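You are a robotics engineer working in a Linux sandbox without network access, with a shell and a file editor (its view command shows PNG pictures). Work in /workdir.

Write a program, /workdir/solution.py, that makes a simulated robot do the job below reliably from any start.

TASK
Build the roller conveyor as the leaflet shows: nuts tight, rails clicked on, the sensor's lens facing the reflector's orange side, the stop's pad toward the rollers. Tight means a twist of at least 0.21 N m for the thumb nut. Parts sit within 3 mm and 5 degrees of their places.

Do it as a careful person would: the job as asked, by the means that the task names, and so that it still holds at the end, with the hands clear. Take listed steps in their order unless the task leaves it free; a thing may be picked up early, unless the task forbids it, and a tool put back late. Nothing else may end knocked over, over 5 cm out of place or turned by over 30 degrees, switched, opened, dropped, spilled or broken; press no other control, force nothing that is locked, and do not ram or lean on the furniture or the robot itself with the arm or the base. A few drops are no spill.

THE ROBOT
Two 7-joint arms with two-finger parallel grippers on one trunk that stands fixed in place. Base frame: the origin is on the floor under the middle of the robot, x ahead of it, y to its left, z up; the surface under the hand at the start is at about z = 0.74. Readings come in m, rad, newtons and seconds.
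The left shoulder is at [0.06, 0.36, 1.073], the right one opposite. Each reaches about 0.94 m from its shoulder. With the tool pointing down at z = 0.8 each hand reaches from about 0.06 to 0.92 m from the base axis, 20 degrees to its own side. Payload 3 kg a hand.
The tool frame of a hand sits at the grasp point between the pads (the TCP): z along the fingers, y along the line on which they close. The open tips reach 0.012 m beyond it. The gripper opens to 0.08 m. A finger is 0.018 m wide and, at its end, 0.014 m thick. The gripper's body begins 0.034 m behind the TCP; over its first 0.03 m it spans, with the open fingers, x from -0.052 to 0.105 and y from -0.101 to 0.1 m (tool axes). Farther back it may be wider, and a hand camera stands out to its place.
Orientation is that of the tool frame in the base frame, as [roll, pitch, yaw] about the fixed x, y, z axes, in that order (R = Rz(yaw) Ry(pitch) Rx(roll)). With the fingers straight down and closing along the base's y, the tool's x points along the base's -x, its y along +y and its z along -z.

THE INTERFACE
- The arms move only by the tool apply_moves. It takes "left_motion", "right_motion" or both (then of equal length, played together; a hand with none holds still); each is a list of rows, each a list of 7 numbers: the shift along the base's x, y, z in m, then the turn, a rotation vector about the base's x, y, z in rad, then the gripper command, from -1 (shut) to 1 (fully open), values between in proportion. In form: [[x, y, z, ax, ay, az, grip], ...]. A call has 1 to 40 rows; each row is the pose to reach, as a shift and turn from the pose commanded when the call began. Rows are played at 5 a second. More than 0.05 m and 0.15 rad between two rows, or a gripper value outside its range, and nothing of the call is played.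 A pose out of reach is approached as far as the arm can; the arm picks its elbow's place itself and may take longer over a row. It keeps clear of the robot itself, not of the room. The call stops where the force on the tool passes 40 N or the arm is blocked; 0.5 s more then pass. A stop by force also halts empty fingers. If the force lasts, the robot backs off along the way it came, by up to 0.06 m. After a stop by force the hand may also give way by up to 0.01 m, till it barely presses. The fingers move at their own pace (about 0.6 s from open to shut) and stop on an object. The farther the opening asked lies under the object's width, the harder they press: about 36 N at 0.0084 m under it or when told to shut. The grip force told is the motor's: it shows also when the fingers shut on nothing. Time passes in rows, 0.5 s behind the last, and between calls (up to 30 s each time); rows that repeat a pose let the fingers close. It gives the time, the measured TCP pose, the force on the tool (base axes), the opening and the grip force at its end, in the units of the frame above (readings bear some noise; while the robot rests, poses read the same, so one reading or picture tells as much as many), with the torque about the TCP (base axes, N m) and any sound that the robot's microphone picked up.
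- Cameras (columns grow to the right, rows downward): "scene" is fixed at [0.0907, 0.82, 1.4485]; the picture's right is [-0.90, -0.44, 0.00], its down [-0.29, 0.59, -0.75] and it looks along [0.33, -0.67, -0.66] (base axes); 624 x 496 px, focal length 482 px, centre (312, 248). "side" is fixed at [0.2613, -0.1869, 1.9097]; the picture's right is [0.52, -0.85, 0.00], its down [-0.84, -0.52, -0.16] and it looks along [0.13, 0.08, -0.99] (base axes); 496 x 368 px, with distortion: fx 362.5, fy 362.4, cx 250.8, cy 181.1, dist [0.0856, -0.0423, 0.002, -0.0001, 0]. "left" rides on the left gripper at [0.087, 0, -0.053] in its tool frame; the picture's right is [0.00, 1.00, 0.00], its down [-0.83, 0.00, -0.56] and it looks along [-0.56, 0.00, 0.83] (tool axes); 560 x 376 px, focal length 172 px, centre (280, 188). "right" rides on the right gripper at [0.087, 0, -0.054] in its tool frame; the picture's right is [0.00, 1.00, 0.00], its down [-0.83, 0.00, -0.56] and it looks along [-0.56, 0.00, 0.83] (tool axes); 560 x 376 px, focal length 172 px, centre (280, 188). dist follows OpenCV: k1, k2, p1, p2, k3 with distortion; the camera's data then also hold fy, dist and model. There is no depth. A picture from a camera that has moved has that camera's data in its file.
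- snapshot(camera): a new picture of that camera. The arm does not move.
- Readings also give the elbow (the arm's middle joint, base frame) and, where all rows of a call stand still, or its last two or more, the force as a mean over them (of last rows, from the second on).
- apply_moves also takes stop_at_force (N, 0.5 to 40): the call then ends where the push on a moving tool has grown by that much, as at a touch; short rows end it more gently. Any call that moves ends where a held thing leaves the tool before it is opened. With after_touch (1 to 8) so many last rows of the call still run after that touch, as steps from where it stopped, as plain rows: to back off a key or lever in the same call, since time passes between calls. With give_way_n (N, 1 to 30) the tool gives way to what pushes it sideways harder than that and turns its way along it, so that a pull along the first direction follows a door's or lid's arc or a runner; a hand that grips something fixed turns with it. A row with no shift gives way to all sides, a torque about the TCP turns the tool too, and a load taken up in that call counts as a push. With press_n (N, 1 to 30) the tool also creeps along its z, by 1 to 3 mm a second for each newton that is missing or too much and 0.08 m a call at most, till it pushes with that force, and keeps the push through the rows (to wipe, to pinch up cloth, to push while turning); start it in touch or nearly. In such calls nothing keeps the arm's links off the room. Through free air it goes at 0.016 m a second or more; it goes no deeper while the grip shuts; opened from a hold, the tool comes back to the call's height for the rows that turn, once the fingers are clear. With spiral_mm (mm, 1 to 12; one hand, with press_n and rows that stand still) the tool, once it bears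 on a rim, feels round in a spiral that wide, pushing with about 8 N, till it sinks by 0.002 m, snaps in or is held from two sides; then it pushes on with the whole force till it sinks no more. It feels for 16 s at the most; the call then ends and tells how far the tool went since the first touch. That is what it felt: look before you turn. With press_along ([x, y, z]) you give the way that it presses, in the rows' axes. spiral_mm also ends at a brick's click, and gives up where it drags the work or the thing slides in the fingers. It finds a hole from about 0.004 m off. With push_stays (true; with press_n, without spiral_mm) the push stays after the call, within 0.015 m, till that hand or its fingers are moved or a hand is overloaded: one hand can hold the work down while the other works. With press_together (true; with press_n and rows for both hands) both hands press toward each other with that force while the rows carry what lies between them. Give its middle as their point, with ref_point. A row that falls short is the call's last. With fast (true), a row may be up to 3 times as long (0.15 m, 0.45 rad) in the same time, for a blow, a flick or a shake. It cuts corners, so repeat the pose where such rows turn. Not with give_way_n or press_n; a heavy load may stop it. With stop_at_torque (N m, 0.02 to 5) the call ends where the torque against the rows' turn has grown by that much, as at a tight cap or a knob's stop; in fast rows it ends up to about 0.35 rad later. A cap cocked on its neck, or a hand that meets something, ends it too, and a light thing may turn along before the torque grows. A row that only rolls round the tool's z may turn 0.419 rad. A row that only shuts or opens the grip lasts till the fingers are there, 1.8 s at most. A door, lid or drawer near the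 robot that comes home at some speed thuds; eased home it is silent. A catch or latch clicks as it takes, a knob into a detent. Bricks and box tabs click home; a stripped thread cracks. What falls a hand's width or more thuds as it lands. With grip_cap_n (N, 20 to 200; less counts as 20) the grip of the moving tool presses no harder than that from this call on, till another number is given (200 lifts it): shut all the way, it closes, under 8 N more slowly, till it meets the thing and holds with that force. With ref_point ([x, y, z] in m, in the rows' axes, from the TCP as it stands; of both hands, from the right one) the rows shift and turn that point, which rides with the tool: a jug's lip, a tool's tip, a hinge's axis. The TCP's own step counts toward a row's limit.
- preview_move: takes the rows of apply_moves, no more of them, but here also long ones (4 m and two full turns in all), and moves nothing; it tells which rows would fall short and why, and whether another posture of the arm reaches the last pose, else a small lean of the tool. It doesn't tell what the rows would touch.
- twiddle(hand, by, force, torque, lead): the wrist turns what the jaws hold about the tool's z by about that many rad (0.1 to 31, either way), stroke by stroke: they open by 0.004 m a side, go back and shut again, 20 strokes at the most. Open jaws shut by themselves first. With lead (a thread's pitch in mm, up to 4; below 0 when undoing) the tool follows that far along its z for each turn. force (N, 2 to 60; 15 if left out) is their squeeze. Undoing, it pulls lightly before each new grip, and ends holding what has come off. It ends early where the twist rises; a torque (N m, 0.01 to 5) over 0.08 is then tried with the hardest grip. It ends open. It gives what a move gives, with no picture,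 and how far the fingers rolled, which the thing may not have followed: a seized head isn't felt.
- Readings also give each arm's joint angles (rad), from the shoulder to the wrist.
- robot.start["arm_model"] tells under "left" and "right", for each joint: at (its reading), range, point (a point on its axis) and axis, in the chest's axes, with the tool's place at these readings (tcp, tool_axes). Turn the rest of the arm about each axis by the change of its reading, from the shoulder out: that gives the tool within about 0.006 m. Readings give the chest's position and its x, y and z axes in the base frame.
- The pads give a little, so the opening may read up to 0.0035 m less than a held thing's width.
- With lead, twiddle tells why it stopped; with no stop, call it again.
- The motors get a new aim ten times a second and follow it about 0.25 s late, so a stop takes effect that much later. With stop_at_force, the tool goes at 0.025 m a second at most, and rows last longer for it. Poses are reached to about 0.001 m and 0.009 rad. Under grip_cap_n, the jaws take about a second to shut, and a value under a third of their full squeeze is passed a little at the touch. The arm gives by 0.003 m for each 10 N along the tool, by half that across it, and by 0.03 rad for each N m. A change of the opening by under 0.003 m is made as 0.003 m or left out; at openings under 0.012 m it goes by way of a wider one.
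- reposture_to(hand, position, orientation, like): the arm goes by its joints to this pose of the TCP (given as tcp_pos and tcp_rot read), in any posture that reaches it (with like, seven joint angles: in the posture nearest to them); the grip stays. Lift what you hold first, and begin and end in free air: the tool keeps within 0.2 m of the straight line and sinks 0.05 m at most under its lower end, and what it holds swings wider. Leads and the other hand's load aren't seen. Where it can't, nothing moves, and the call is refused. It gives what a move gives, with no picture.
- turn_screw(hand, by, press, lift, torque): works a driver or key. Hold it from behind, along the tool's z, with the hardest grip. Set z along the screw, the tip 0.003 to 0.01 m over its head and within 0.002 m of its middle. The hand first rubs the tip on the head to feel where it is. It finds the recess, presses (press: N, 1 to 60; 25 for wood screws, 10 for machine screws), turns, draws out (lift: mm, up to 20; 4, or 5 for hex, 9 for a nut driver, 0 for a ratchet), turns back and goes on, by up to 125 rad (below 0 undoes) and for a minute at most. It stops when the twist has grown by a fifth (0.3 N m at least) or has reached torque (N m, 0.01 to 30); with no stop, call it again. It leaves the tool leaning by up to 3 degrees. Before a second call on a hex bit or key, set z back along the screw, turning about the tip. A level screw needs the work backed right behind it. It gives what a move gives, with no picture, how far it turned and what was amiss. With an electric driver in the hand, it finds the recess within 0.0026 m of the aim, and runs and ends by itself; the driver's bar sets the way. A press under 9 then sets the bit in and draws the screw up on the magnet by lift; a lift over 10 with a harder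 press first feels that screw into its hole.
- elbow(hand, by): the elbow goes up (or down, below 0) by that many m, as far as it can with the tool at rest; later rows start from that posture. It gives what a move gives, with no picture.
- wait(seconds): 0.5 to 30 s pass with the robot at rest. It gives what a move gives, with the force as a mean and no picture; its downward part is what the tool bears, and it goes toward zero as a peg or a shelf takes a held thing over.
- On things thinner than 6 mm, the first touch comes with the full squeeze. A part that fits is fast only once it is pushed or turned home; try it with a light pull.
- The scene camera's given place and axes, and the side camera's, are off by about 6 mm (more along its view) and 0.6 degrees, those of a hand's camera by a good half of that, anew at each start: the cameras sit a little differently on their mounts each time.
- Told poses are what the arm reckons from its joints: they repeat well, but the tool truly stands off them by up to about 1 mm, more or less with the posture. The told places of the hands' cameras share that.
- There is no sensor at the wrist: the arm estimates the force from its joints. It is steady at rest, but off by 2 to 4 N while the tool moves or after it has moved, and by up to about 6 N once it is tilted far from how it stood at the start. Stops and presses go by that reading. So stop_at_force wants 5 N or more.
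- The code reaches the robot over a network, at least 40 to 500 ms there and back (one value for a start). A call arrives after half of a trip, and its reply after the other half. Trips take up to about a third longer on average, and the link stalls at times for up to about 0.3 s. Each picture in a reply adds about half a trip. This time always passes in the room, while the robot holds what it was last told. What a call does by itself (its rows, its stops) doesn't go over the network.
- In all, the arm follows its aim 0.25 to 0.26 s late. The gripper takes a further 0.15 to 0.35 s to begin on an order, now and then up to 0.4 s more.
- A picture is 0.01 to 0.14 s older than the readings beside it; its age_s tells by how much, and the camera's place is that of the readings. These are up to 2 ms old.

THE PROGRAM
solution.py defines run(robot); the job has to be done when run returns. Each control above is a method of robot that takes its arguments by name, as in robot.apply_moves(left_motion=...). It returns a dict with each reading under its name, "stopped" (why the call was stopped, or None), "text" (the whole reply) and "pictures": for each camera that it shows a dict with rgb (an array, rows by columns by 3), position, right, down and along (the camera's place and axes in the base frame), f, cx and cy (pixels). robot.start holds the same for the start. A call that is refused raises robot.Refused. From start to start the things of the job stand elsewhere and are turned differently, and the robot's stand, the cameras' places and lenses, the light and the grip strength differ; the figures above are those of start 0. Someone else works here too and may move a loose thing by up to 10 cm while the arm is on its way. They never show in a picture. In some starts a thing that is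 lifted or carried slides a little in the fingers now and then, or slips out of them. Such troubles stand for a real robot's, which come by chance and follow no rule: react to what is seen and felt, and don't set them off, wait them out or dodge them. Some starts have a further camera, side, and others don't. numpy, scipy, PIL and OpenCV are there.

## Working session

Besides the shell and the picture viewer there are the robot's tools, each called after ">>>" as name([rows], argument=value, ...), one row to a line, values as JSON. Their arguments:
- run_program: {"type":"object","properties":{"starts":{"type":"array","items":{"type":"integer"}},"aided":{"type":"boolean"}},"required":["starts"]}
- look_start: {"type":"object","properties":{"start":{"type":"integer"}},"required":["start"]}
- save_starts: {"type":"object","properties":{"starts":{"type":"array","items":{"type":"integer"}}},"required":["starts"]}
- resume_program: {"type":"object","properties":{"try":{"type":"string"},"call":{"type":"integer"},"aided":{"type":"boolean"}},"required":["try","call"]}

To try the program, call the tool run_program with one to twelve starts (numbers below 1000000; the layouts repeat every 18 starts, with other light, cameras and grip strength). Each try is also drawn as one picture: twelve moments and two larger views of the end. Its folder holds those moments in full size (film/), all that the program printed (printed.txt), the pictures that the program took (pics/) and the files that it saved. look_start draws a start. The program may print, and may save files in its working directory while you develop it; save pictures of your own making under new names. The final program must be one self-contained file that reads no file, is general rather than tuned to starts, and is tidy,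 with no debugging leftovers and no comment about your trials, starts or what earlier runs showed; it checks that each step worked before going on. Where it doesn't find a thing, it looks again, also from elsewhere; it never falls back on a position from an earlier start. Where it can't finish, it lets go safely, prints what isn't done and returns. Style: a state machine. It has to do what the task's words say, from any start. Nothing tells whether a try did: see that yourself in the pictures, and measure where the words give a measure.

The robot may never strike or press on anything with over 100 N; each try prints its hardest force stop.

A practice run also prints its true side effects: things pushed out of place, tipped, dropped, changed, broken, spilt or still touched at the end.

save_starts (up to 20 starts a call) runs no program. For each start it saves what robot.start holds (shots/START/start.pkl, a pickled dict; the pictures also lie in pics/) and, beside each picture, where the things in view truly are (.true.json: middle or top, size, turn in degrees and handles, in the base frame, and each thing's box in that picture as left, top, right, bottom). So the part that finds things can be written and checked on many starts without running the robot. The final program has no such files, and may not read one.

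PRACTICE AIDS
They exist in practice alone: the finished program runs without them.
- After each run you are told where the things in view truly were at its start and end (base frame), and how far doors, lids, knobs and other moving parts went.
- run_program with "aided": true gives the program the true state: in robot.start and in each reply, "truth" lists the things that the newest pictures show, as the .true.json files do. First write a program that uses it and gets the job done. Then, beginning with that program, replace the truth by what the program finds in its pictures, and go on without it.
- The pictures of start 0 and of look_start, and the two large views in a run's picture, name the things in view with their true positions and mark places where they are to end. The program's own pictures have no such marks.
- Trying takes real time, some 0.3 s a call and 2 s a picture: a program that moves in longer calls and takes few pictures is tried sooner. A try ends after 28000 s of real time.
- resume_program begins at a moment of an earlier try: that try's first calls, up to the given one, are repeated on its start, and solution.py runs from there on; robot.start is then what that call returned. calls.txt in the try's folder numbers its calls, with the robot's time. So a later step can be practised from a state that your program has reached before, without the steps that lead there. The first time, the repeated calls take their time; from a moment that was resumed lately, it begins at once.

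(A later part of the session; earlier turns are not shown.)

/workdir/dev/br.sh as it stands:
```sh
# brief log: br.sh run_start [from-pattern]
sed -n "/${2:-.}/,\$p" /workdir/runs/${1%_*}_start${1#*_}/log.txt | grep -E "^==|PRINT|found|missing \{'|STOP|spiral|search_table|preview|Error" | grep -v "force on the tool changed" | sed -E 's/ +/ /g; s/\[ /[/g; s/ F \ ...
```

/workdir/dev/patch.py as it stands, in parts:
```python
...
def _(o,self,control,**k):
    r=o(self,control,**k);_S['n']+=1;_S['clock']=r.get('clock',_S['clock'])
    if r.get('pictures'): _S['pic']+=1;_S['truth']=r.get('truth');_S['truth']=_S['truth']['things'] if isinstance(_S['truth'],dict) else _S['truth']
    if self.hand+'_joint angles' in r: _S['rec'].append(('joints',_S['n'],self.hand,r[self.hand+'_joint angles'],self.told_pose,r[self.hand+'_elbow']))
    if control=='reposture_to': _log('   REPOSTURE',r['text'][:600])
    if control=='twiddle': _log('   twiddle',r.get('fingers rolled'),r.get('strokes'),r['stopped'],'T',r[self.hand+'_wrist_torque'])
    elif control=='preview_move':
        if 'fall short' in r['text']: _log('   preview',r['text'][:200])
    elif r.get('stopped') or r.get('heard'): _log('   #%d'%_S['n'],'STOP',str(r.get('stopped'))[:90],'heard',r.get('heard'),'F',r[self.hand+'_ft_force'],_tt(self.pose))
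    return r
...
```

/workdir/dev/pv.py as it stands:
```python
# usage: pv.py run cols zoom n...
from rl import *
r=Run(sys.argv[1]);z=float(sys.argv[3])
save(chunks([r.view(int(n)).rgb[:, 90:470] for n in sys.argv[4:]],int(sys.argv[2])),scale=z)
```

>>> run_program(starts=[30,31,38,39,46,47], aided=true)

```text
start 30: the program ran to its end; ended at 922 s after 436 calls; force stops 0; side effects: none; picture: runs/027_start30/film.png
truly, at the start (base frame, m): side frame middle [0.569, 0.327, 0.766], turned 2.0 degrees; side frame middle [0.6, 0.418, 0.766], turned -178.0 degrees; steel roller middle [0.38, 0.004, 0.75], turned -172.0 degrees; steel roller middle [0.54, -0.017, 0.763], turned 167.0 degrees; steel roller middle [0.571, -0.405, 0.75], turned 121.0 degrees; steel roller middle [0.635, 0.013, 0.763], turned 113.0 degrees; rubber roller middle [0.412, -0.222, 0.758], turned -9.0 degrees; steel roller middle [0.519, -0.138, 0.75], turned 90.0 degrees; rubber roller middle [0.428, -0.407, 0.75], turned 4.0 degrees; steel roller middle [0.634, -0.081, 0.763], turned -103.0 degrees; light sensor middle [0.425, -0.083, 0.788], turned 28.0 degrees; reflector middle [0.473, 0.167, 0.782], turned -157.0 degrees; end stop middle [0.565, -0.231, 0.781], turned 139.0 degrees; thumb nut middle [0.551, 0.527, 0.749], turned -146.0 degrees; guide rail middle [0.538, -0.303, 0.749], turned -178.0 degrees; thumb nut middle [0.414, 0.188, 0.749], turned -140.0 degrees
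truly, at the end (base frame, m): side frame middle [0.528, 0.07, 0.779], turned -90.0 degrees; side frame middle [0.673, 0.07, 0.779], turned 90.0 degrees; steel roller middle [0.599, 0.017, 0.788], turned -89.0 degrees; steel roller middle [0.6, 0.157, 0.788], turned -90.0 degrees; steel roller middle [0.601, 0.193, 0.788], turned 90.0 degrees; steel roller middle [0.6, 0.087, 0.788], turned 90.0 degrees; rubber roller middle [0.601, 0.052, 0.788], turned 90.0 degrees; steel roller middle [0.6, -0.052, 0.788], turned 90.0 degrees; rubber roller middle [0.601, -0.017, 0.788], turned 90.0 degrees; steel roller middle [0.6, 0.122, 0.788], turned -90.0 degrees; light sensor middle [0.542, 0.242, 0.795], turned -90.0 degrees; reflector middle [0.66, 0.243, 0.795], turned -90.0 degrees; end stop middle [0.6, -0.099, 0.788], turned -90.0 degrees; thumb nut middle [0.689, 0.07, 0.765], turned 151.0 degrees; guide rail middle [0.556, 0.07, 0.807], turned -90.0 degrees; thumb nut middle [0.511, 0.07, 0.765], turned 151.0 degrees
calls 436 pics 116 sim 922.5 real 1641 cpu 199 0 fails #436 The conveyor is built.

start 31: the program ran to its end; ended at 1014 s after 461 calls; force stops 0; side effects: none; picture: runs/027_start31/film.png
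truly, at the start (base frame, m): side frame middle [0.555, 0.276, 0.766], turned -175.0 degrees; side frame middle [0.445, 0.476, 0.766], turned -166.0 degrees; steel roller middle [0.508, -0.279, 0.756], turned -122.0 degrees; steel roller middle [0.4, -0.268, 0.76], turned 0.0 degrees; steel roller middle [0.505, 0.002, 0.763], turned -175.0 degrees; steel roller middle [0.652, -0.024, 0.75], turned 42.0 degrees; rubber roller middle [0.309, -0.174, 0.75], turned 67.0 degrees; steel roller middle [0.478, -0.138, 0.763], turned 162.0 degrees; rubber roller middle [0.668, -0.128, 0.75], turned 142.0 degrees; steel roller middle [0.682, -0.322, 0.75], turned 159.0 degrees; light sensor middle [0.284, 0.331, 0.782], turned -149.0 degrees; reflector middle [0.271, -0.268, 0.782], turned -29.0 degrees; end stop middle [0.326, -0.029, 0.781], turned 91.0 degrees; thumb nut middle [0.327, 0.09, 0.749], turned -176.0 degrees; guide rail middle [0.534, -0.5, 0.749], turned -177.0 degrees; thumb nut middle [0.308, 0.146, 0.749], turned 22.0 degrees
truly, at the end (base frame, m): side frame middle [0.429, 0.02, 0.779], turned -90.0 degrees; side frame middle [0.573, 0.02, 0.779], turned 90.0 degrees; steel roller middle [0.5, 0.038, 0.788], turned -90.0 degrees; steel roller middle [0.501, 0.108, 0.788], turned 90.0 degrees; steel roller middle [0.5, -0.032, 0.788], turned -90.0 degrees; steel roller middle [0.501, 0.143, 0.788], turned 91.0 degrees; rubber roller middle [0.5, -0.067, 0.788], turned 90.0 degrees; steel roller middle [0.5, 0.073, 0.788], turned 90.0 degrees; rubber roller middle [0.501, 0.003, 0.788], turned 90.0 degrees; steel roller middle [0.5, -0.102, 0.788], turned -90.0 degrees; light sensor middle [0.443, 0.192, 0.795], turned -90.0 degrees; reflector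 middle [0.56, 0.193, 0.795], turned -90.0 degrees; end stop middle [0.5, -0.149, 0.788], turned -90.0 degrees; thumb nut middle [0.589, 0.02, 0.765], turned -121.0 degrees; guide rail middle [0.545, 0.02, 0.807], turned -90.0 degrees; thumb nut middle [0.411, 0.02, 0.765], turned -14.0 degrees
calls 461 pics 131 sim 1013.6 real 1722 cpu 230 2 fails #461 The conveyor is built.

start 38: the program ran to its end; ended at 931 s after 422 calls; force stops 0; side effects: none; picture: runs/027_start38/film.png
truly, at the start (base frame, m): side frame middle [0.588, 0.278, 0.766], turned 172.0 degrees; side frame middle [0.582, 0.418, 0.766], turned -17.0 degrees; steel roller middle [0.452, -0.263, 0.756], turned 60.0 degrees; steel roller middle [0.412, 0.068, 0.75], turned 91.0 degrees; steel roller middle [0.619, -0.496, 0.75], turned -171.0 degrees; steel roller middle [0.54, -0.065, 0.763], turned -169.0 degrees; rubber roller middle [0.507, -0.163, 0.763], turned -106.0 degrees; steel roller middle [0.793, -0.249, 0.75], turned 36.0 degrees; rubber roller middle [0.778, -0.153, 0.75], turned -32.0 degrees; steel roller middle [0.633, 0.043, 0.763], turned -148.0 degrees; light sensor middle [0.427, -0.088, 0.788], turned 140.0 degrees; reflector middle [0.371, -0.098, 0.782], turned 100.0 degrees; end stop middle [0.377, -0.172, 0.775], turned 134.0 degrees; thumb nut middle [0.37, 0.295, 0.749], turned -32.0 degrees; guide rail middle [0.569, -0.371, 0.749], turned 0.0 degrees; thumb nut middle [0.424, 0.094, 0.749], turned 49.0 degrees
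truly, at the end (base frame, m): side frame middle [0.672, 0.021, 0.779], turned 90.0 degrees; side frame middle [0.528, 0.02, 0.779], turned -90.0 degrees; steel roller middle [0.452, -0.263, 0.756], turned 60.0 degrees; steel roller middle [0.412, 0.068, 0.75], turned 91.0 degrees; steel roller middle [0.619, -0.496, 0.75], turned -171.0 degrees; steel roller middle [0.51, -0.485, 0.75], turned 90.0 degrees; rubber roller middle [0.507, -0.163, 0.763], turned -106.0 degrees; rubber roller middle [0.787, -0.159, 0.75], turned 146.0 degrees; steel roller middle [0.436, 0.191, 0.75], turned 180.0 degrees; light sensor middle [0.427, -0.088, 0.788], turned 140.0 degrees; reflector middle [0.371, -0.098, 0.782], turned 100.0 degrees; end stop middle [0.377, -0.172, 0.775], turned 134.0 degrees; thumb nut middle [0.37, 0.295, 0.749], turned -32.0 degrees; guide rail middle [0.665, 0.022, 0.761], turned 90.0 degrees; thumb nut middle [0.424, 0.094, 0.749], turned 49.0 degrees; guide rail middle [0.765, 0.107, 0.746], turned 99.0 degrees
calls 422 pics 143 sim 931.4 real 1749 cpu 426 9 fails #422 Not done: far rail, near rail

start 39: the program ran to its end; ended at 1661 s after 665 calls; force stops 0; side effects: none; picture: runs/027_start39/film.png
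truly, at the start (base frame, m): side frame middle [0.702, 0.332, 0.766], turned -176.0 degrees; side frame middle [0.702, 0.483, 0.766], turned -154.0 degrees; steel roller middle [0.563, -0.122, 0.758], turned 92.0 degrees; steel roller middle [0.746, 0.026, 0.763], turned -149.0 degrees; steel roller middle [0.675, -0.218, 0.756], turned 133.0 degrees; steel roller middle [0.492, -0.343, 0.75], turned -172.0 degrees; rubber roller middle [0.622, -0.072, 0.763], turned -6.0 degrees; steel roller middle [0.731, 0.115, 0.763], turned 92.0 degrees; rubber roller middle [0.528, -0.464, 0.75], turned -164.0 degrees; steel roller middle [0.858, -0.088, 0.752], turned -110.0 degrees; light sensor middle [0.493, 0.124, 0.782], turned 109.0 degrees; reflector middle [0.48, 0.001, 0.782], turned -71.0 degrees; end stop middle [0.566, 0.224, 0.775], turned 38.0 degrees; thumb nut middle [0.554, 0.126, 0.749], turned -179.0 degrees; guide rail middle [0.66, -0.315, 0.749], turned 0.0 degrees; thumb nut middle [0.492, 0.178, 0.749], turned 30.0 degrees
truly, at the end (base frame, m): side frame middle [0.773, 0.07, 0.779], turned 90.0 degrees; side frame middle [0.628, 0.07, 0.779], turned -90.0 degrees; steel roller middle [0.7, 0.192, 0.788], turned 90.0 degrees; steel roller middle [0.7, 0.157, 0.788], turned -90.0 degrees; steel roller middle [0.7, 0.087, 0.788], turned 90.0 degrees; steel roller middle [0.699, 0.018, 0.788], turned 90.0 degrees; rubber roller middle [0.699, -0.018, 0.788], turned -90.0 degrees; steel roller middle [0.7, 0.122, 0.788], turned -90.0 degrees; rubber roller middle [0.701, 0.053, 0.788], turned -90.0 degrees; steel roller middle [0.7, -0.053, 0.788], turned 90.0 degrees; light sensor middle [0.643, 0.242, 0.795], turned -90.0 degrees; reflector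 middle [0.76, 0.242, 0.795], turned -90.0 degrees; end stop middle [0.7, -0.099, 0.788], turned -90.0 degrees; thumb nut middle [0.789, 0.07, 0.765], turned 116.0 degrees; guide rail middle [0.745, 0.07, 0.807], turned 90.0 degrees; thumb nut middle [0.611, 0.07, 0.765], turned 142.0 degrees
calls 665 pics 205 sim 1661.2 real 2506 cpu 421 6 fails #665 The conveyor is built.

start 46: the program ran to its end; ended at 1019 s after 458 calls; force stops 1, the hardest at 40 N; side effects: none; picture: runs/027_start46/film.png
truly, at the start (base frame, m): side frame middle [0.495, 0.446, 0.766], turned 4.0 degrees; side frame middle [0.51, 0.533, 0.766], turned -180.0 degrees; steel roller middle [0.309, 0.168, 0.75], turned -17.0 degrees; steel roller middle [0.447, -0.101, 0.756], turned -115.0 degrees; steel roller middle [0.457, -0.248, 0.75], turned -87.0 degrees; steel roller middle [0.522, 0.059, 0.763], turned 169.0 degrees; rubber roller middle [0.638, -0.001, 0.763], turned -99.0 degrees; steel roller middle [0.61, -0.118, 0.76], turned 0.0 degrees; rubber roller middle [0.584, -0.279, 0.75], turned -100.0 degrees; steel roller middle [0.648, 0.09, 0.763], turned 48.0 degrees; light sensor middle [0.455, -0.035, 0.782], turned -105.0 degrees; reflector middle [0.421, 0.34, 0.782], turned 107.0 degrees; end stop middle [0.416, 0.125, 0.775], turned -26.0 degrees; thumb nut middle [0.531, 0.651, 0.749], turned -83.0 degrees; guide rail middle [0.57, -0.21, 0.749], turned 4.0 degrees; thumb nut middle [0.359, 0.254, 0.749], turned 13.0 degrees
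truly, at the end (base frame, m): side frame middle [0.623, 0.17, 0.779], turned 90.0 degrees; side frame middle [0.478, 0.171, 0.779], turned -90.0 degrees; steel roller middle [0.55, 0.188, 0.788], turned -91.0 degrees; steel roller middle [0.551, 0.048, 0.788], turned -92.0 degrees; steel roller middle [0.551, 0.118, 0.788], turned -90.0 degrees; steel roller middle [0.55, 0.223, 0.788], turned -90.0 degrees; rubber roller middle [0.551, 0.083, 0.788], turned 89.0 degrees; steel roller middle [0.55, 0.293, 0.788], turned 90.0 degrees; rubber roller middle [0.549, 0.153, 0.788], turned -90.0 degrees; steel roller middle [0.549, 0.258, 0.788], turned 88.0 degrees; light sensor middle [0.492, 0.342, 0.795], turned -90.0 degrees; reflector middle [0.61, 0.343, 0.795], turned -90.0 degrees; end stop middle [0.55, 0.001, 0.788], turned -90.0 degrees; thumb nut middle [0.639, 0.17, 0.765], turned -118.0 degrees; guide rail middle [0.595, 0.17, 0.807], turned 90.0 degrees; thumb nut middle [0.461, 0.17, 0.765], turned -35.0 degrees
calls 458 pics 124 sim 1019.3 real 1707 cpu 233 1 fails #458 The conveyor is built.

start 47: the program ran to its end; ended at 982 s after 442 calls; force stops 0; side effects: none; picture: runs/027_start47/film.png
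truly, at the start (base frame, m): side frame middle [0.674, 0.234, 0.766], turned -178.0 degrees; side frame middle [0.649, 0.381, 0.766], turned -174.0 degrees; steel roller middle [0.501, -0.328, 0.756], turned 65.0 degrees; steel roller middle [0.6, -0.318, 0.76], turned 0.0 degrees; steel roller middle [0.634, -0.253, 0.75], turned 90.0 degrees; steel roller middle [0.726, -0.057, 0.763], turned 80.0 degrees; rubber roller middle [0.618, -0.163, 0.763], turned 125.0 degrees; steel roller middle [0.878, -0.217, 0.75], turned -154.0 degrees; rubber roller middle [0.733, -0.12, 0.763], turned 95.0 degrees; steel roller middle [0.807, -0.332, 0.756], turned 65.0 degrees; light sensor middle [0.546, 0.118, 0.782], turned -125.0 degrees; reflector middle [0.468, -0.13, 0.782], turned -172.0 degrees; end stop middle [0.522, -0.201, 0.775], turned 22.0 degrees; thumb nut middle [0.487, 0.113, 0.749], turned -132.0 degrees; guide rail middle [0.74, -0.413, 0.749], turned 177.0 degrees; thumb nut middle [0.489, 0.032, 0.749], turned -141.0 degrees
truly, at the end (base frame, m): side frame middle [0.628, -0.03, 0.779], turned -90.0 degrees; side frame middle [0.772, -0.03, 0.779], turned 90.0 degrees; steel roller middle [0.699, 0.023, 0.788], turned 90.0 degrees; steel roller middle [0.701, 0.093, 0.788], turned 90.0 degrees; steel roller middle [0.701, -0.083, 0.788], turned 90.0 degrees; steel roller middle [0.699, 0.058, 0.788], turned -91.0 degrees; rubber roller middle [0.7, -0.048, 0.788], turned 90.0 degrees; steel roller middle [0.701, -0.152, 0.788], turned -91.0 degrees; rubber roller middle [0.699, -0.117, 0.788], turned 90.0 degrees; steel roller middle [0.699, -0.013, 0.788], turned 90.0 degrees; light sensor middle [0.642, 0.142, 0.795], turned -90.0 degrees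; reflector middle [0.76, 0.143, 0.795], turned -90.0 degrees; end stop middle [0.7, -0.198, 0.788], turned -90.0 degrees; thumb nut middle [0.611, -0.03, 0.765], turned 167.0 degrees; guide rail middle [0.745, -0.03, 0.807], turned -90.0 degrees; thumb nut middle [0.789, -0.03, 0.765], turned 81.0 degrees
calls 442 pics 123 sim 982.4 real 1660 cpu 205 1 fails #442 The conveyor is built.
```

```bash
cd /workdir/dev; for s in 30 31 39 46 47; do echo "--- $s $(grep -c '> unwind' ../runs/027_start$s/log.txt)"; sh br.sh 027_$s "^==" | grep -vE "^#|Fastening|snap"; done; echo; sh br.sh 027_38 "rail ASIDE"
```

```text
--- 30 2
PRINT The conveyor is built.
--- 31 0
PRINT approach: the steel roller is not where it was
 found steel roller m0.51 [-66 12 10] y164 t0.6 terr[-0.1 0.2 0.1] yaw-105 tilt29
 #125 STOP stopped in row 19 (left hand): the held thing left the tool heard None [-41 8.1 78] y-92 t0.2
PRINT carry: the left arm was stopped: stopped in row 19 (left hand): the held thing left the tool
PRINT The conveyor is built.
--- 39 4
 found steel roller m0.22 [-156 -99 2.8] y90 t0.3 terr[-156 -46 -32] yaw-90 tilt120
 found steel roller m0.23 [-0.8 -57 34] y-4.6 t0.8 terr[-0.8 -4. -0.7] yaw-90 tilt120
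 spiral [-2.3 -12 0.2 -0.3 -0.4 1.8] 10s None
PRINT set_down: the steel roller does not go into its place
 spiral [2.7 2.4 -0.2 0.1 -0.1 1.9] 17s None
PRINT set_down: the steel roller does not go into its place
PRINT choose: no way found for the steel roller in slot 1
PRINT approach: the steel roller is not where it was
 missing {'steel roller': 1} 11s
 > search_table #458
 found steel roller m0.25 [232 41 -2.5] y86 t0.0 terr[232 -10 -37] yaw-90 tilt26
 missing {'steel roller': 1} 8s
 found steel roller m0.33 [43 -484 -2.6] y0.4 t0.0 terr[-0.2 0.4 0.1] yaw90 tilt26
 spiral [-4.1 -4.6 0.3 -0.5 -0.5 -1.3] 18s None
PRINT set_down: the stop does not go into its place
 missing {'stop': 1} 0s
 found stop m0.42 [-161 307 0.8] y-3.2 t89 terr[0.5 -0.5 -0.2] yaw177 tilt90
 #630 STOP stopped in row 3 (left hand): it sank and bears again, or is held from two sides; the comm heard None [-179 -131 53] y0.1 t4
 spiral [1.2 -3. -12 -0.9 0.1 -0.3] 5s stopped in row 3 (left hand): it sank and bears again, or is held from two sides
PRINT The conveyor is built.
--- 46 1
PRINT approach: the steel roller is not where it was
 found steel roller m0.38 [44 -61 10 ] y139 t0.2 terr[0.2 -0.4 -0.3] yaw49 tilt52
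 found steel roller m0.30 [-135 478 -2.6] y0.0 t0.2 terr[-1.3 -0.4 0.1] yaw90 tilt86
 #221 STOP stopped in row 13 (left hand): the force on the tool passed its limit at 40 N (the reading heard None [-87 -0.9 26] y47 t0.3
PRINT The conveyor is built.
--- 47 0
 #246 STOP stopped in row 17 (left hand): the held thing left the tool heard None [13 218 59] y-0.0 t7.2
PRINT carry: the left arm was stopped: stopped in row 17 (left hand): the held thing left the tool
 found steel roller m0.35 [16 283 -1.8] y0.2 t0.8 terr[0. -0.5 0.9] yaw-90 tilt95
PRINT The conveyor is built.

#132 rail ASIDE right [-60 -391 2.7] y0.1 t0.1 26 -> [-160 -23 143] y-0.0 t45 24 cost 4.2 9s
#163 rail ASIDE left [-29 350 4.4] y0.2 t0.1 33 -> [-160 -10 148] y-0.0 t45 31 cost 5.2 3s
 spiral [0.2 1.5 -0.8 -0.7 0. -1.2] 17s None
PRINT set_down: the rail does not go into its place
PRINT search: the right arm falls short
#202 rail ASIDE right [-51 -431 2.7] y0.4 t0.9 26 -> [-160 -23 143] y-0.0 t45 24 cost 3.7 7s
#228 rail ASIDE left [-44 500 4.6] y0.2 t0.1 33 -> [-160 -10 148] y-0.0 t45 31 cost 4.7 2s
PRINT set_down: the right arm falls short
 missing {'rail': 2} 22s
 > search_table #259
 found rail m0.32 [60 -13 8.8] y91 t91 terr[15 -16 -52] yaw90 tilt180
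 found rail m0.29 [89 271 3.1] y88 t3.0 terr[44 268 -58] yaw90 tilt180
#273 rail fit left [89 271 8.6] y-91 t3.0 26 -> [45 0. 60] y-90 t0.0 24 cost 0.6 0s
PRINT approach: the rail is not where it was
 missing {'rail': 1} 17s
 > search_table #286
 missing {'rail': 1} 5s
 missing {'rail': 1} 5s
PRINT choose: no way found for the far rail
PRINT choose: no way found for the far rail
 found rail m0.25 [78 -43 16] y90 t4.4 terr[33 -46 -44] yaw90 tilt180
 missing {'rail': 1} 22s
 found rail m0.26 [51 -22 12] y90 t1.0 terr[6.5 -25 -48] yaw90 tilt180
 found rail m0.22 [66 78 17] y90 t3.0 terr[21 75 -43] yaw90 tilt180
 missing {'rail': 1} 20s
 > search_table #334
 missing {'rail': 1} 8s
 missing {'rail': 1} 5s
#364 rail fit right [51 -22 24] y90 t1.0 26 -> [45 -0. 66] y90 t0.0 24 cost 1.9 0s
PRINT approach: the rail is not where it was
 found rail m0.66 [184 18 -7.3] y98 t88 terr[119 16 -15] yaw90 tilt90
 found rail m0.38 [64 2.9 8.4] y89 t91 terr[-0.5 0.9 0.1] yaw90 tilt90
== #387 t826 far rail Nudge [-12 21 0.] right [177 23 12] y180 t20 1.5
 spiral [-9.9 20 -1. 0.3 -0.4 -0.1] 2s None
== #403 t870 far rail Nudge [-12 46 0.] left [176 46 10] y0.0 t0.0 4.8
 spiral [-11 43 -0.1 -0.3 -0.5 -0.1] 2s None
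PRINT choose: no way found for the far rail
PRINT Not done: far rail, near rail
```

```bash
cd /workdir/dev && cat lg.sh; grep -n "^==" ../runs/027_start39/log.txt | sed -E 's/ +/ /g' | cut -c1-170 | tail -16; awk '/slot 3 \|/{f=1} /search_table #458/{f=0} f' ../runs/027_start39/log.txt | grep -v "^\.\." | sed -E 's/ +/ /g; s/STOP stopped in row.*heard/STOP/' | cut -c1-175 | head -64
```

```text
# usage: lg.sh run_start from to
sed -n "$2,$3p" /workdir/runs/${1%_*}_start${1#*_}/log.txt | grep -v -E "^\.\. choose|force on the tool changed|> recover|missing \{\}" | sed -E 's/ +/ /g; s/\[ /[/g; s/ F \[[^]]*\]//; s/; the commanded.*heard/ heard/; s/; the commanded.*//' | cut -c1-165
151:== #322 t812 steel roller in slot 5 | steel roller fit right [ -24.5 -288.1 12.9] y43.3 t0.6 34 -> [-0. 17.5 59.5] y0.0 t0.0 24 cost 2.0 4s
163:== #346 t861 steel roller in slot 3 | steel roller fit right [-207.8 -412.4 4.4] y98.0 t0.2 34 -> [ 0. -52.5 56.5] y180.0 t0.0 24 cost 1.6 3s
181:== #376 t937 steel roller in slot 3 | steel roller fit right [ 143.9 -154.7 10.6] y158.3 t13.8 34 -> [-16.4 -52.5 59.2] y180.0 t14.0 24 cost 3.6 1s
200:== #404 t1009 steel roller in slot 3 | steel roller fit right [ 45.8 -488.8 7.1] y-0.7 t0.6 34 -> [ -0. -52.5 59.5] y0.0 t0.0 24 cost 1.3 1s
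226:== #436 t1107 steel roller in slot 1 | steel roller ASIDE left [ 28.9 -56. 43.3] y-61.9 t24.7 73 -> [ 29.4 256.7 6.4] y-52.5 t24.2 71 cost 8.1 22s
248:== #446 t1158 steel roller in slot 1 | steel roller ASIDE left [-32.8 -53.4 45.6] y-120.8 t22.6 72 -> [-29.4 256.7 6.4] y-127.5 t24.2 70 cost 7.1 23s
264:== #494 t1284 steel roller in slot 1 | steel roller fit right [ 43.8 -484.6 2.4] y0.4 t0.0 34 -> [ -0. -123.4 54.4] y-0.0 t10.0 32 cost 0.4 0s
272:== #509 t1332 far rail | rail fit right [ -41.6 -384.6 4.9] y-0.1 t9.9 26 -> [45. -1.4 62.4] y90.0 t10.0 24 cost 1.6 2s
280:== #523 t1358 far rail Fastening left [45. 0. 76.] y-90.0 t0.0 0.5
284:== #528 t1375 near rail | rail fit right [ -12.2 -424.9 2.3] y1.0 t0.9 26 -> [-45. -0. 60.] y90.0 t0.0 24 cost 1.0 0s
293:== #544 t1404 near rail Fastening right [-45. 0. 76.] y90.0 t0.0 0.0
297:== #548 t1413 reflector | reflector fit left [-220.4 -69.5 56.7] y-71.3 t0.1 27 -> [ 59.9 172. 69. ] y-90.0 t0.0 25 cost 1.2 0s
305:== #565 t1443 sensor | sensor fit left [-204.9 55. 67.4] y-160.9 t0.2 37 -> [-60. 172. 80.] y0.0 t0.0 35 cost 1.0 0s
313:== #580 t1471 stop | stop fit left [-132. 155.6 44.3] y37.5 t15.0 67 -> [ 0. -171.5 57.1] y-90.0 t15.0 65 cost 0.7 0s
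355:== #618 t1563 stop | stop ASIDE left [-100.2 304. 7.7] y-3.3 t44.4 67 -> [-181.4 -130. 54.8] y0.0 t45.0 65 cost 5.5 1s
385:== #636 t1610 stop | stop fit right [-173.5 -133.3 48.9] y0.9 t0.1 67 -> [ -0. -172. 57.1] y90.0 t0.0 65 cost 0.6 0s
== #346 t861 steel roller in slot 3 | steel roller fit right [-207.8 -412.4 4.4] y98.0 t0.2 34 -> [ 0. -52.5 56.5] y180.0 t0.0 24 cost 1.6 3s
 sight steel roller [350, 352] m0.46 [-207.3 -412.1 -2.7] y98.2 t0.5 d [ 0.5 0.4 -0.1 -0.4 -0. 0.2] terr[ 0.7 0.9 -0. ] yaw-172.0 tilt116
 feel #354 left 0.1 err [ 0.4 -0.2 0.1 0. -0.2 0. ] F [0.5, 0.0, -0.4] w33.7
 grip w19.0 g 35.1
 align #357 held d [ 0.9 -0.6 0.2 0. -0.5 0.2] drift [-0.4 -0.3 1.1 0.4 -0.2 0.2] prior terr[-1.1 0.2 0.2] yaw-91.0 tilt117 post terr[ 0.3 1.3 -1.1] 
 feel #359 left -0.5 err [ 0. -0. -0.5 0.2 0.2 0.1] F [2.1, 1.2, -0.7] w19.0
 sight steel roller [362] m0.31 [ -3.8 -53.1 35.2] y-0.2 t0.6 d [-3.8 -0.6 0.2 0. 0.6 -0.2] terr[-3.8 -0.1 -0.1] yaw-90.0 tilt120
 > search #362
 sight steel roller [365, 367, 369] m0.26 [ -0.2 -52.9 34.6] y-0.3 t0.1 d [-0.2 -0.4 -0.4 -0. -0.1 -0.3] terr[-0.2 0.1 -0.7] yaw-90.0 tilt120
 found steel roller m0.22 [-156.2 -99.9 2.8] y90.9 t0.3 terr[-156.2 -46.9 -32.5] yaw-90.0 tilt120
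 missing {} 13s
 sight sensor [371, 373, 375] m0.26 [-205.1 55.2 -12.8] y-161.2 t0.1 d [ 0. 0.2 -0.2 0.1 -0.1 -0.4] terr[-0.5 0.3 -0.1] yaw109.0 tilt0
 sight reflector [371, 373, 375] m0.36 [-220.3 -69.2 -12.9] y-161.5 t0.1 d [-0.1 0.3 -0.5 0.1 0. -0.2] terr[-0.4 -0.3 -0.2] yaw-71.0 tilt0
 sight steel roller [371, 373, 375] m0.08 [-158. -116.2 2.3] y86.8 t0.7 d [ -1.7 -16.2 -0.6 -0.9 0. -4.1] terr[-158. -63.2 -33. ] yaw-90.0 tilt120
 found steel roller m0.23 [ -0.8 -57. 34.6] y-4.6 t0.8 terr[-0.8 -4. -0.7] yaw-90.0 tilt120
 missing {} 13s
== #376 t937 steel roller in slot 3 | steel roller fit right [ 143.9 -154.7 10.6] y158.3 t13.8 34 -> [-16.4 -52.5 59.2] y180.0 t14.0 24 cost 3.6 1s
 sight steel roller [378, 380] m0.39 [ 158.9 -158.2 -0.1] y159.7 t4.2 d [-0.2 0.3 0.1 -0.1 -0.2 -0.2] terr[ 0.9 -0.2 0.6] yaw-110.0 tilt6
 feel #382 left 0.5 err [ 0.1 0.2 0.6 0. -0.2 -0.1] F [1.0, 1.6, 1.2] w34.0
 grip w18.7 g 34.5
 align #385 held d [ 1.1 -0.8 0.4 -0. -0.7 0.3] drift [-0.7 0.2 0.5 -0. -0.2 0.1] prior terr[-1. -0.4 -1.1] yaw-90.0 tilt7 post terr[ 0.9 0.1 -1.7] 
 feel #387 left 4.1 err [ 0.8 0.6 4.1 0.4 0. -0.1] F [-0.6, 1.4, 5.0] w18.7
 spiral [ -2.3 -12.6 0.2 -0.3 -0.4 1.8] 10s None
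PRINT set_down: the steel roller does not go into its place
 > recover #388
 > put_back #388
 align #392 held d [ 2.2 1.1 0.6 -0. -0.9 -0.1] drift [ 0. 0. 0. -0. 0. -0.] prior terr[ 2.1 -1.2 -1. ] yaw90.0 tilt2 post terr[-0.2 -0.2 -1.3] 
 feel #394 left 3.2 err [ 1.1 0.8 3.2 -0. -0.3 -0.5] F [-0.9, -0.8, 6.5] w18.7
 sight steel roller [397] m0.38 [ 45.9 -488.8 -2.9] y-0.8 t10.0 d [ 0.9 1.2 -0.2 -0. -0.6 -0.7] terr[-0.1 0.2 -0.2] yaw90.0 tilt4
 > search #397
 sight steel roller [399, 401, 403] m0.19 [ 0.9 -57.2 34.5] y-5.2 t0.5 d [ 1.7 -0.2 -0.1 -0. -0.3 -0.6] terr[-0.1 -4.2 -0.8] yaw-93.0 tilt90
 sight steel roller [399, 401, 403] m0.27 [ 1.2 -53.4 34.6] y0.0 t0.9 d [ 1.2 -0.9 -0.4 -0. -0.9 0. ] terr[ 0.2 -0.4 -0.7] yaw-93.0 tilt90
 missing {} 11s
== #404 t1009 steel roller in slot 3 | steel roller fit right [ 45.8 -488.8 7.1] y-0.7 t0.6 34 -> [ -0. -52.5 59.5] y0.0 t0.0 24 cost 1.3 1s
 sight steel roller [406, 408] m0.37 [ 47.8 -488.5 -3.1] y0.0 t10.0 d [ 1.9 0.3 -0.2 0. 0.9 0.7] terr[ 1.8 0.5 -0.4] yaw90.0 tilt4
 feel #410 left -0.3 err [ 0. -0.1 -0.3 -0.3 -0.1 0.1] F [0.0, 0.4, 0.8] w33.7
 grip w18.7 g 35.3
 align #413 held d [-0.5 0.2 1.3 -0. -0.4 -0. ] drift [-0.1 0. 0.4 0.2 0.1 -0.1] prior terr[ 1.3 -0.3 0.1] yaw90.0 tilt3 post terr[ 1.9 0. -1.5] 
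 feel #415 left 3.4 err [ 0.7 0.4 3.4 -0.2 0.2 0.1] F [-1.0, 0.7, 5.5] w18.7
 spiral [ 2.7 2.4 -0.2 0.1 -0.1 1.9] 17s None
PRINT set_down: the steel roller does not go into its place
 > recover #416
 > put_back #416
 align #419 held d [-0.2 0.5 -0.2 -0. -1.6 -0.1] drift [0. 0. 0. 0. 0. 0.] prior terr[ 1.9 -0.4 -2.3] yaw90.0 tilt7 post terr[ 2.1 0. -2. ] 
 feel #421 left 3.5 err [ 0.9 0.2 3.5 -0. -0.6 0.1] F [0.5, -0.1, 4.2] w18.7
 sight steel roller [424] m0.15 [ 42.3 -489.3 -2.6] y0.4 t10.0 d [-2.7 0.7 0.1 -0. -0.4 0.4] terr[-1.7 -4.3 0.1] yaw90.0 tilt26
 > search #424
 sight steel roller [426, 428, 430] m0.23 [ -0.8 -54.9 34.7] y-3.3 t0.6 d [-0. 2.1 0. 0. -0.2 1.2] terr[ 0.2 -2.9 -0.6] yaw90.0 tilt60
 sight steel roller [426, 428, 430] m0.29 [ -0.7 -52.5 34.6] y-0.4 t0.2 d [-0.7 -0. -0.4 0. -0.2 -0.4] terr[ 0.3 -0.5 -0.7] yaw90.0 tilt60
 missing {} 11s
 sight rail [432, 434, 436] m0.70 [ -12.1 -425. -3.6] y1.0 t0.9 d [ 0.1 -0.2 -0.5 0. -0.1 -0. ] terr[ 27.9 -40. 0.1] yaw0.0 tilt0
 sight rail [432, 434, 436] m0.61 [ -39.9 -384.8 -3.8] y0.0 t0.1 d [ 0.3 -0.2 -0.9 0.2 -0.2 0.1] terr[ 0.1 0.2 -0.1] yaw0.0 tilt0
 sight steel roller [432, 434, 436] m0.17 [ 56.1 -485.8 -2. ] y-1.3 t10.1 d [11.1 4.2 0.7 0. 1.4 -1.1] terr[12.1 -0.8 0.7] yaw90.0 tilt26
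 missing {} 6s
PRINT choose: no way found for the steel roller in slot 1
 > recover #436
== #436 t1107 steel roller in slot 1 | steel roller ASIDE left [ 28.9 -56. 43.3] y-61.9 t24.7 73 -> [ 29.4 256.7 6.4] y-52.5 t24.2 71 cost 8.1 22s
 sight steel roller [440, 442] m0.26 [ -3.8 -56.1 35.1] y1.3 t2.7 d [-3. 0.9 0.5 0.2 1.9 5.8] terr[-2.8 -4.1 -0.2] yaw90.0 tilt60
 > unwind #442
 REPOSTURE clock: 1158.1
left_tcp_pos: [0.3498, 0.5001, 1.0468]
left_tcp_rot: [3.14, -0.005, 3.141]
left_ft_force: [-0.8, -1.2, -0.9]
left_wrist_torque: [0.03, -0.04, -0.08]
```

```bash
cd /workdir/dev && sed -i "s/_log('   REPOSTURE',r\['text'\]\[:600\])/_log('   REPOSTURE')/" patch.py; sh lg.sh 027_39 313 395 | grep -vE "^(left|right)_"; python3 pv.py 027_39 3 1.1 $(grep -A6 "== #580" ../runs/027_start39/log.txt | grep -oE "sight stop \[[0-9, ]+|align #[0-9]+" | grep -oE "[0-9]+")
```

```text
== #580 t1471 stop | stop fit left [-132. 155.6 44.3] y37.5 t15.0 67 -> [0. -171.5 57.1] y-90.0 t15.0 65 cost 0.7 0s
 sight stop [582, 584] m0.57 [-131.1 156.9 -13.6] y-141.8 t0.6 d [0.9 0.5 -0.8 0. -0.2 0.6] terr[0.7 0.7 -0.9] yaw38.0 tilt0
 feel #586 left -0.2 err [-0. -0.1 -0.2 0.2 -0.1 -0.2] w67.0
 grip w53.4 g 35.0
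 align #589 held d [6.4 -0.8 -2.2 0.4 8.4 -0.1] drift [0.3 1.1 0.9 -0.1 -0.1 0. ] prior terr[1.1 1.9 -0.1] yaw-91.0 tilt0 post terr[0.5 2.3 -0.5] 
 feel #591 left 22.3 err [0.3 0.4 22.3 0.2 0.2 -0.1] w53.4
 spiral [-4.1 -4.6 0.3 -0.5 -0.5 -1.3] 18s None
PRINT set_down: the stop does not go into its place
 > put_back #592
 align #595 held d [0.6 0.8 -0.2 0. -0.4 0. ] drift [0. 0. 0. 0. 0. 0.] prior terr[2.6 1.5 0.5] yaw179.0 tilt8 post terr[3.4 0.7 0.5] 
 feel #597 left 4.3 err [0.7 -0.5 4.3 0. 0.2 -0.1] w53.4
 sight stop [600] m0.02 [-138.1 306.3 -12.6] y-0.0 t0.0 d [-0.2 1.3 0.1 -0. -0. -0. ] terr[-8.1 0.3 24.1] yaw177.0 tilt90
 > unwind #600
 REPOSTURE clock: 1542.5
 > search #604
 sight stop [606, 608, 610] m0.00 [2.6 -172. -0.6] y91.5 t0.3 d [2.6 -0. -0.6 -0.1 -0.3 1.5] terr[129.4 -474.9 36.1] yaw177.0 tilt90
 missing {'stop': 1} 0s
 sight stop [613, 615, 617] m0.04 [-123.3 306.5 -20.3] y-1.6 t0.2 d [14.6 1.5 -7.6 -0.2 0. -1.6] terr[6.8 0.5 16.4] yaw177.0 tilt90
 found stop m0.42 [-161.5 307.5 0.8] y-3.2 t89.4 terr[0.5 -0.5 -0.2] yaw177.0 tilt90
== #618 t1563 stop | stop ASIDE left [-100.2 304. 7.7] y-3.3 t44.4 67 -> [-181.4 -130. 54.8] y0.0 t45.0 65 cost 5.5 1s
 sight stop [620, 622] m0.43 [-161.3 307.6 0.9] y-3.5 t89.6 d [0.2 0.1 0.1 -0.4 0.2 0.1] terr[0.6 -0.4 -0.2] yaw177.0 tilt90
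 feel #624 left 0.1 err [-0.4 -0.2 0.1 0.2 0.1 -0.1] w67.7
 grip w53.4 g 34.9
 align #627 held d [0.5 -0.5 0.4 0. -0.1 -0. ] drift [-0.3 0.8 -0.9 0. -0.1 -0. ] prior terr[-0.1 1. -0.3] yaw-180.0 tilt1 post terr[0. -0.3 -0. ] 
 feel #629 left 15.4 err [0.5 -0.1 15.5 0.2 -0. 0.1] w53.4
 #630 STOP stopped in row 3 (left hand): it sank and bears again, or is held from two sides; the comm heard None [-179.9 -131.8 53.4] y0.1 t44.9
 spiral [1.2 -3. -12.2 -0.9 0.1 -0.3] 5s stopped in row 3 (left hand): it sank and bears again, or is held from two sides
 sight stop [633] m0.44 [-173.6 -133.3 -8.2] y0.9 t0.1 d [1.4 -3.3 -1.5 0.1 0.1 0.9] terr[0.4 0.8 -1.5] yaw180.0 tilt0
 > unwind #633
 REPOSTURE clock: 1610.3
== #636 t1610 stop | stop fit right [-173.5 -133.3 48.9] y0.9 t0.1 67 -> [-0. -172. 57.1] y90.0 t0.0 65 cost 0.6 0s
 sight stop [639, 641] m0.38 [-173.9 -134.1 -6.9] y0.2 t0.1 d [-0.3 -0.9 1.3 -0. -0. -0.7] terr[0.1 -0.1 -0.2] yaw180.0 tilt0
 feel #643 left -0.5 err [0.3 0.2 -0.5 0. -0.3 0.3] w67.7
 grip w53.7 g 34.6
 align #646 held d [-0.4 0.1 -0.3 0.1 0.1 -0.1] drift [0.1 0. 0.1 0. 0. -0. ] prior terr[0.3 -0.6 -0. ] yaw-90.0 tilt1 post terr[0. -0.1 0.1] 
 feel #648 left 4.1 err [0.1 0.1 4.1 -0.2 -0.1 0.2] w53.7
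 sight stop [651] m0.44 [0.6 -172. -0.1] y90.1 t0.0 d [0.6 0. -0.1 0. 0. 0.1] terr[0.6 0. -0.4] yaw-90.0 tilt0
 > inspect #651
 sight rail [653, 655, 657, 660, 662, 664] m0.66 [45.9 -0.2 53.8] y90.1 t0.5 d [0.6 -1.7 0.6 -0.6 -0.5 0. ] terr[0.9 -0.2 -0.5] yaw90.0 tilt0
 sight rail [653, 655, 657, 660, 662, 664] m0.62 [-44.4 -0.3 53.9] y89.9 t1.1 d [0.1 -1.1 0.4 -0.5 -1. -0. ] terr[-89.4 -0.3 -0.4] yaw90.0 tilt0
```

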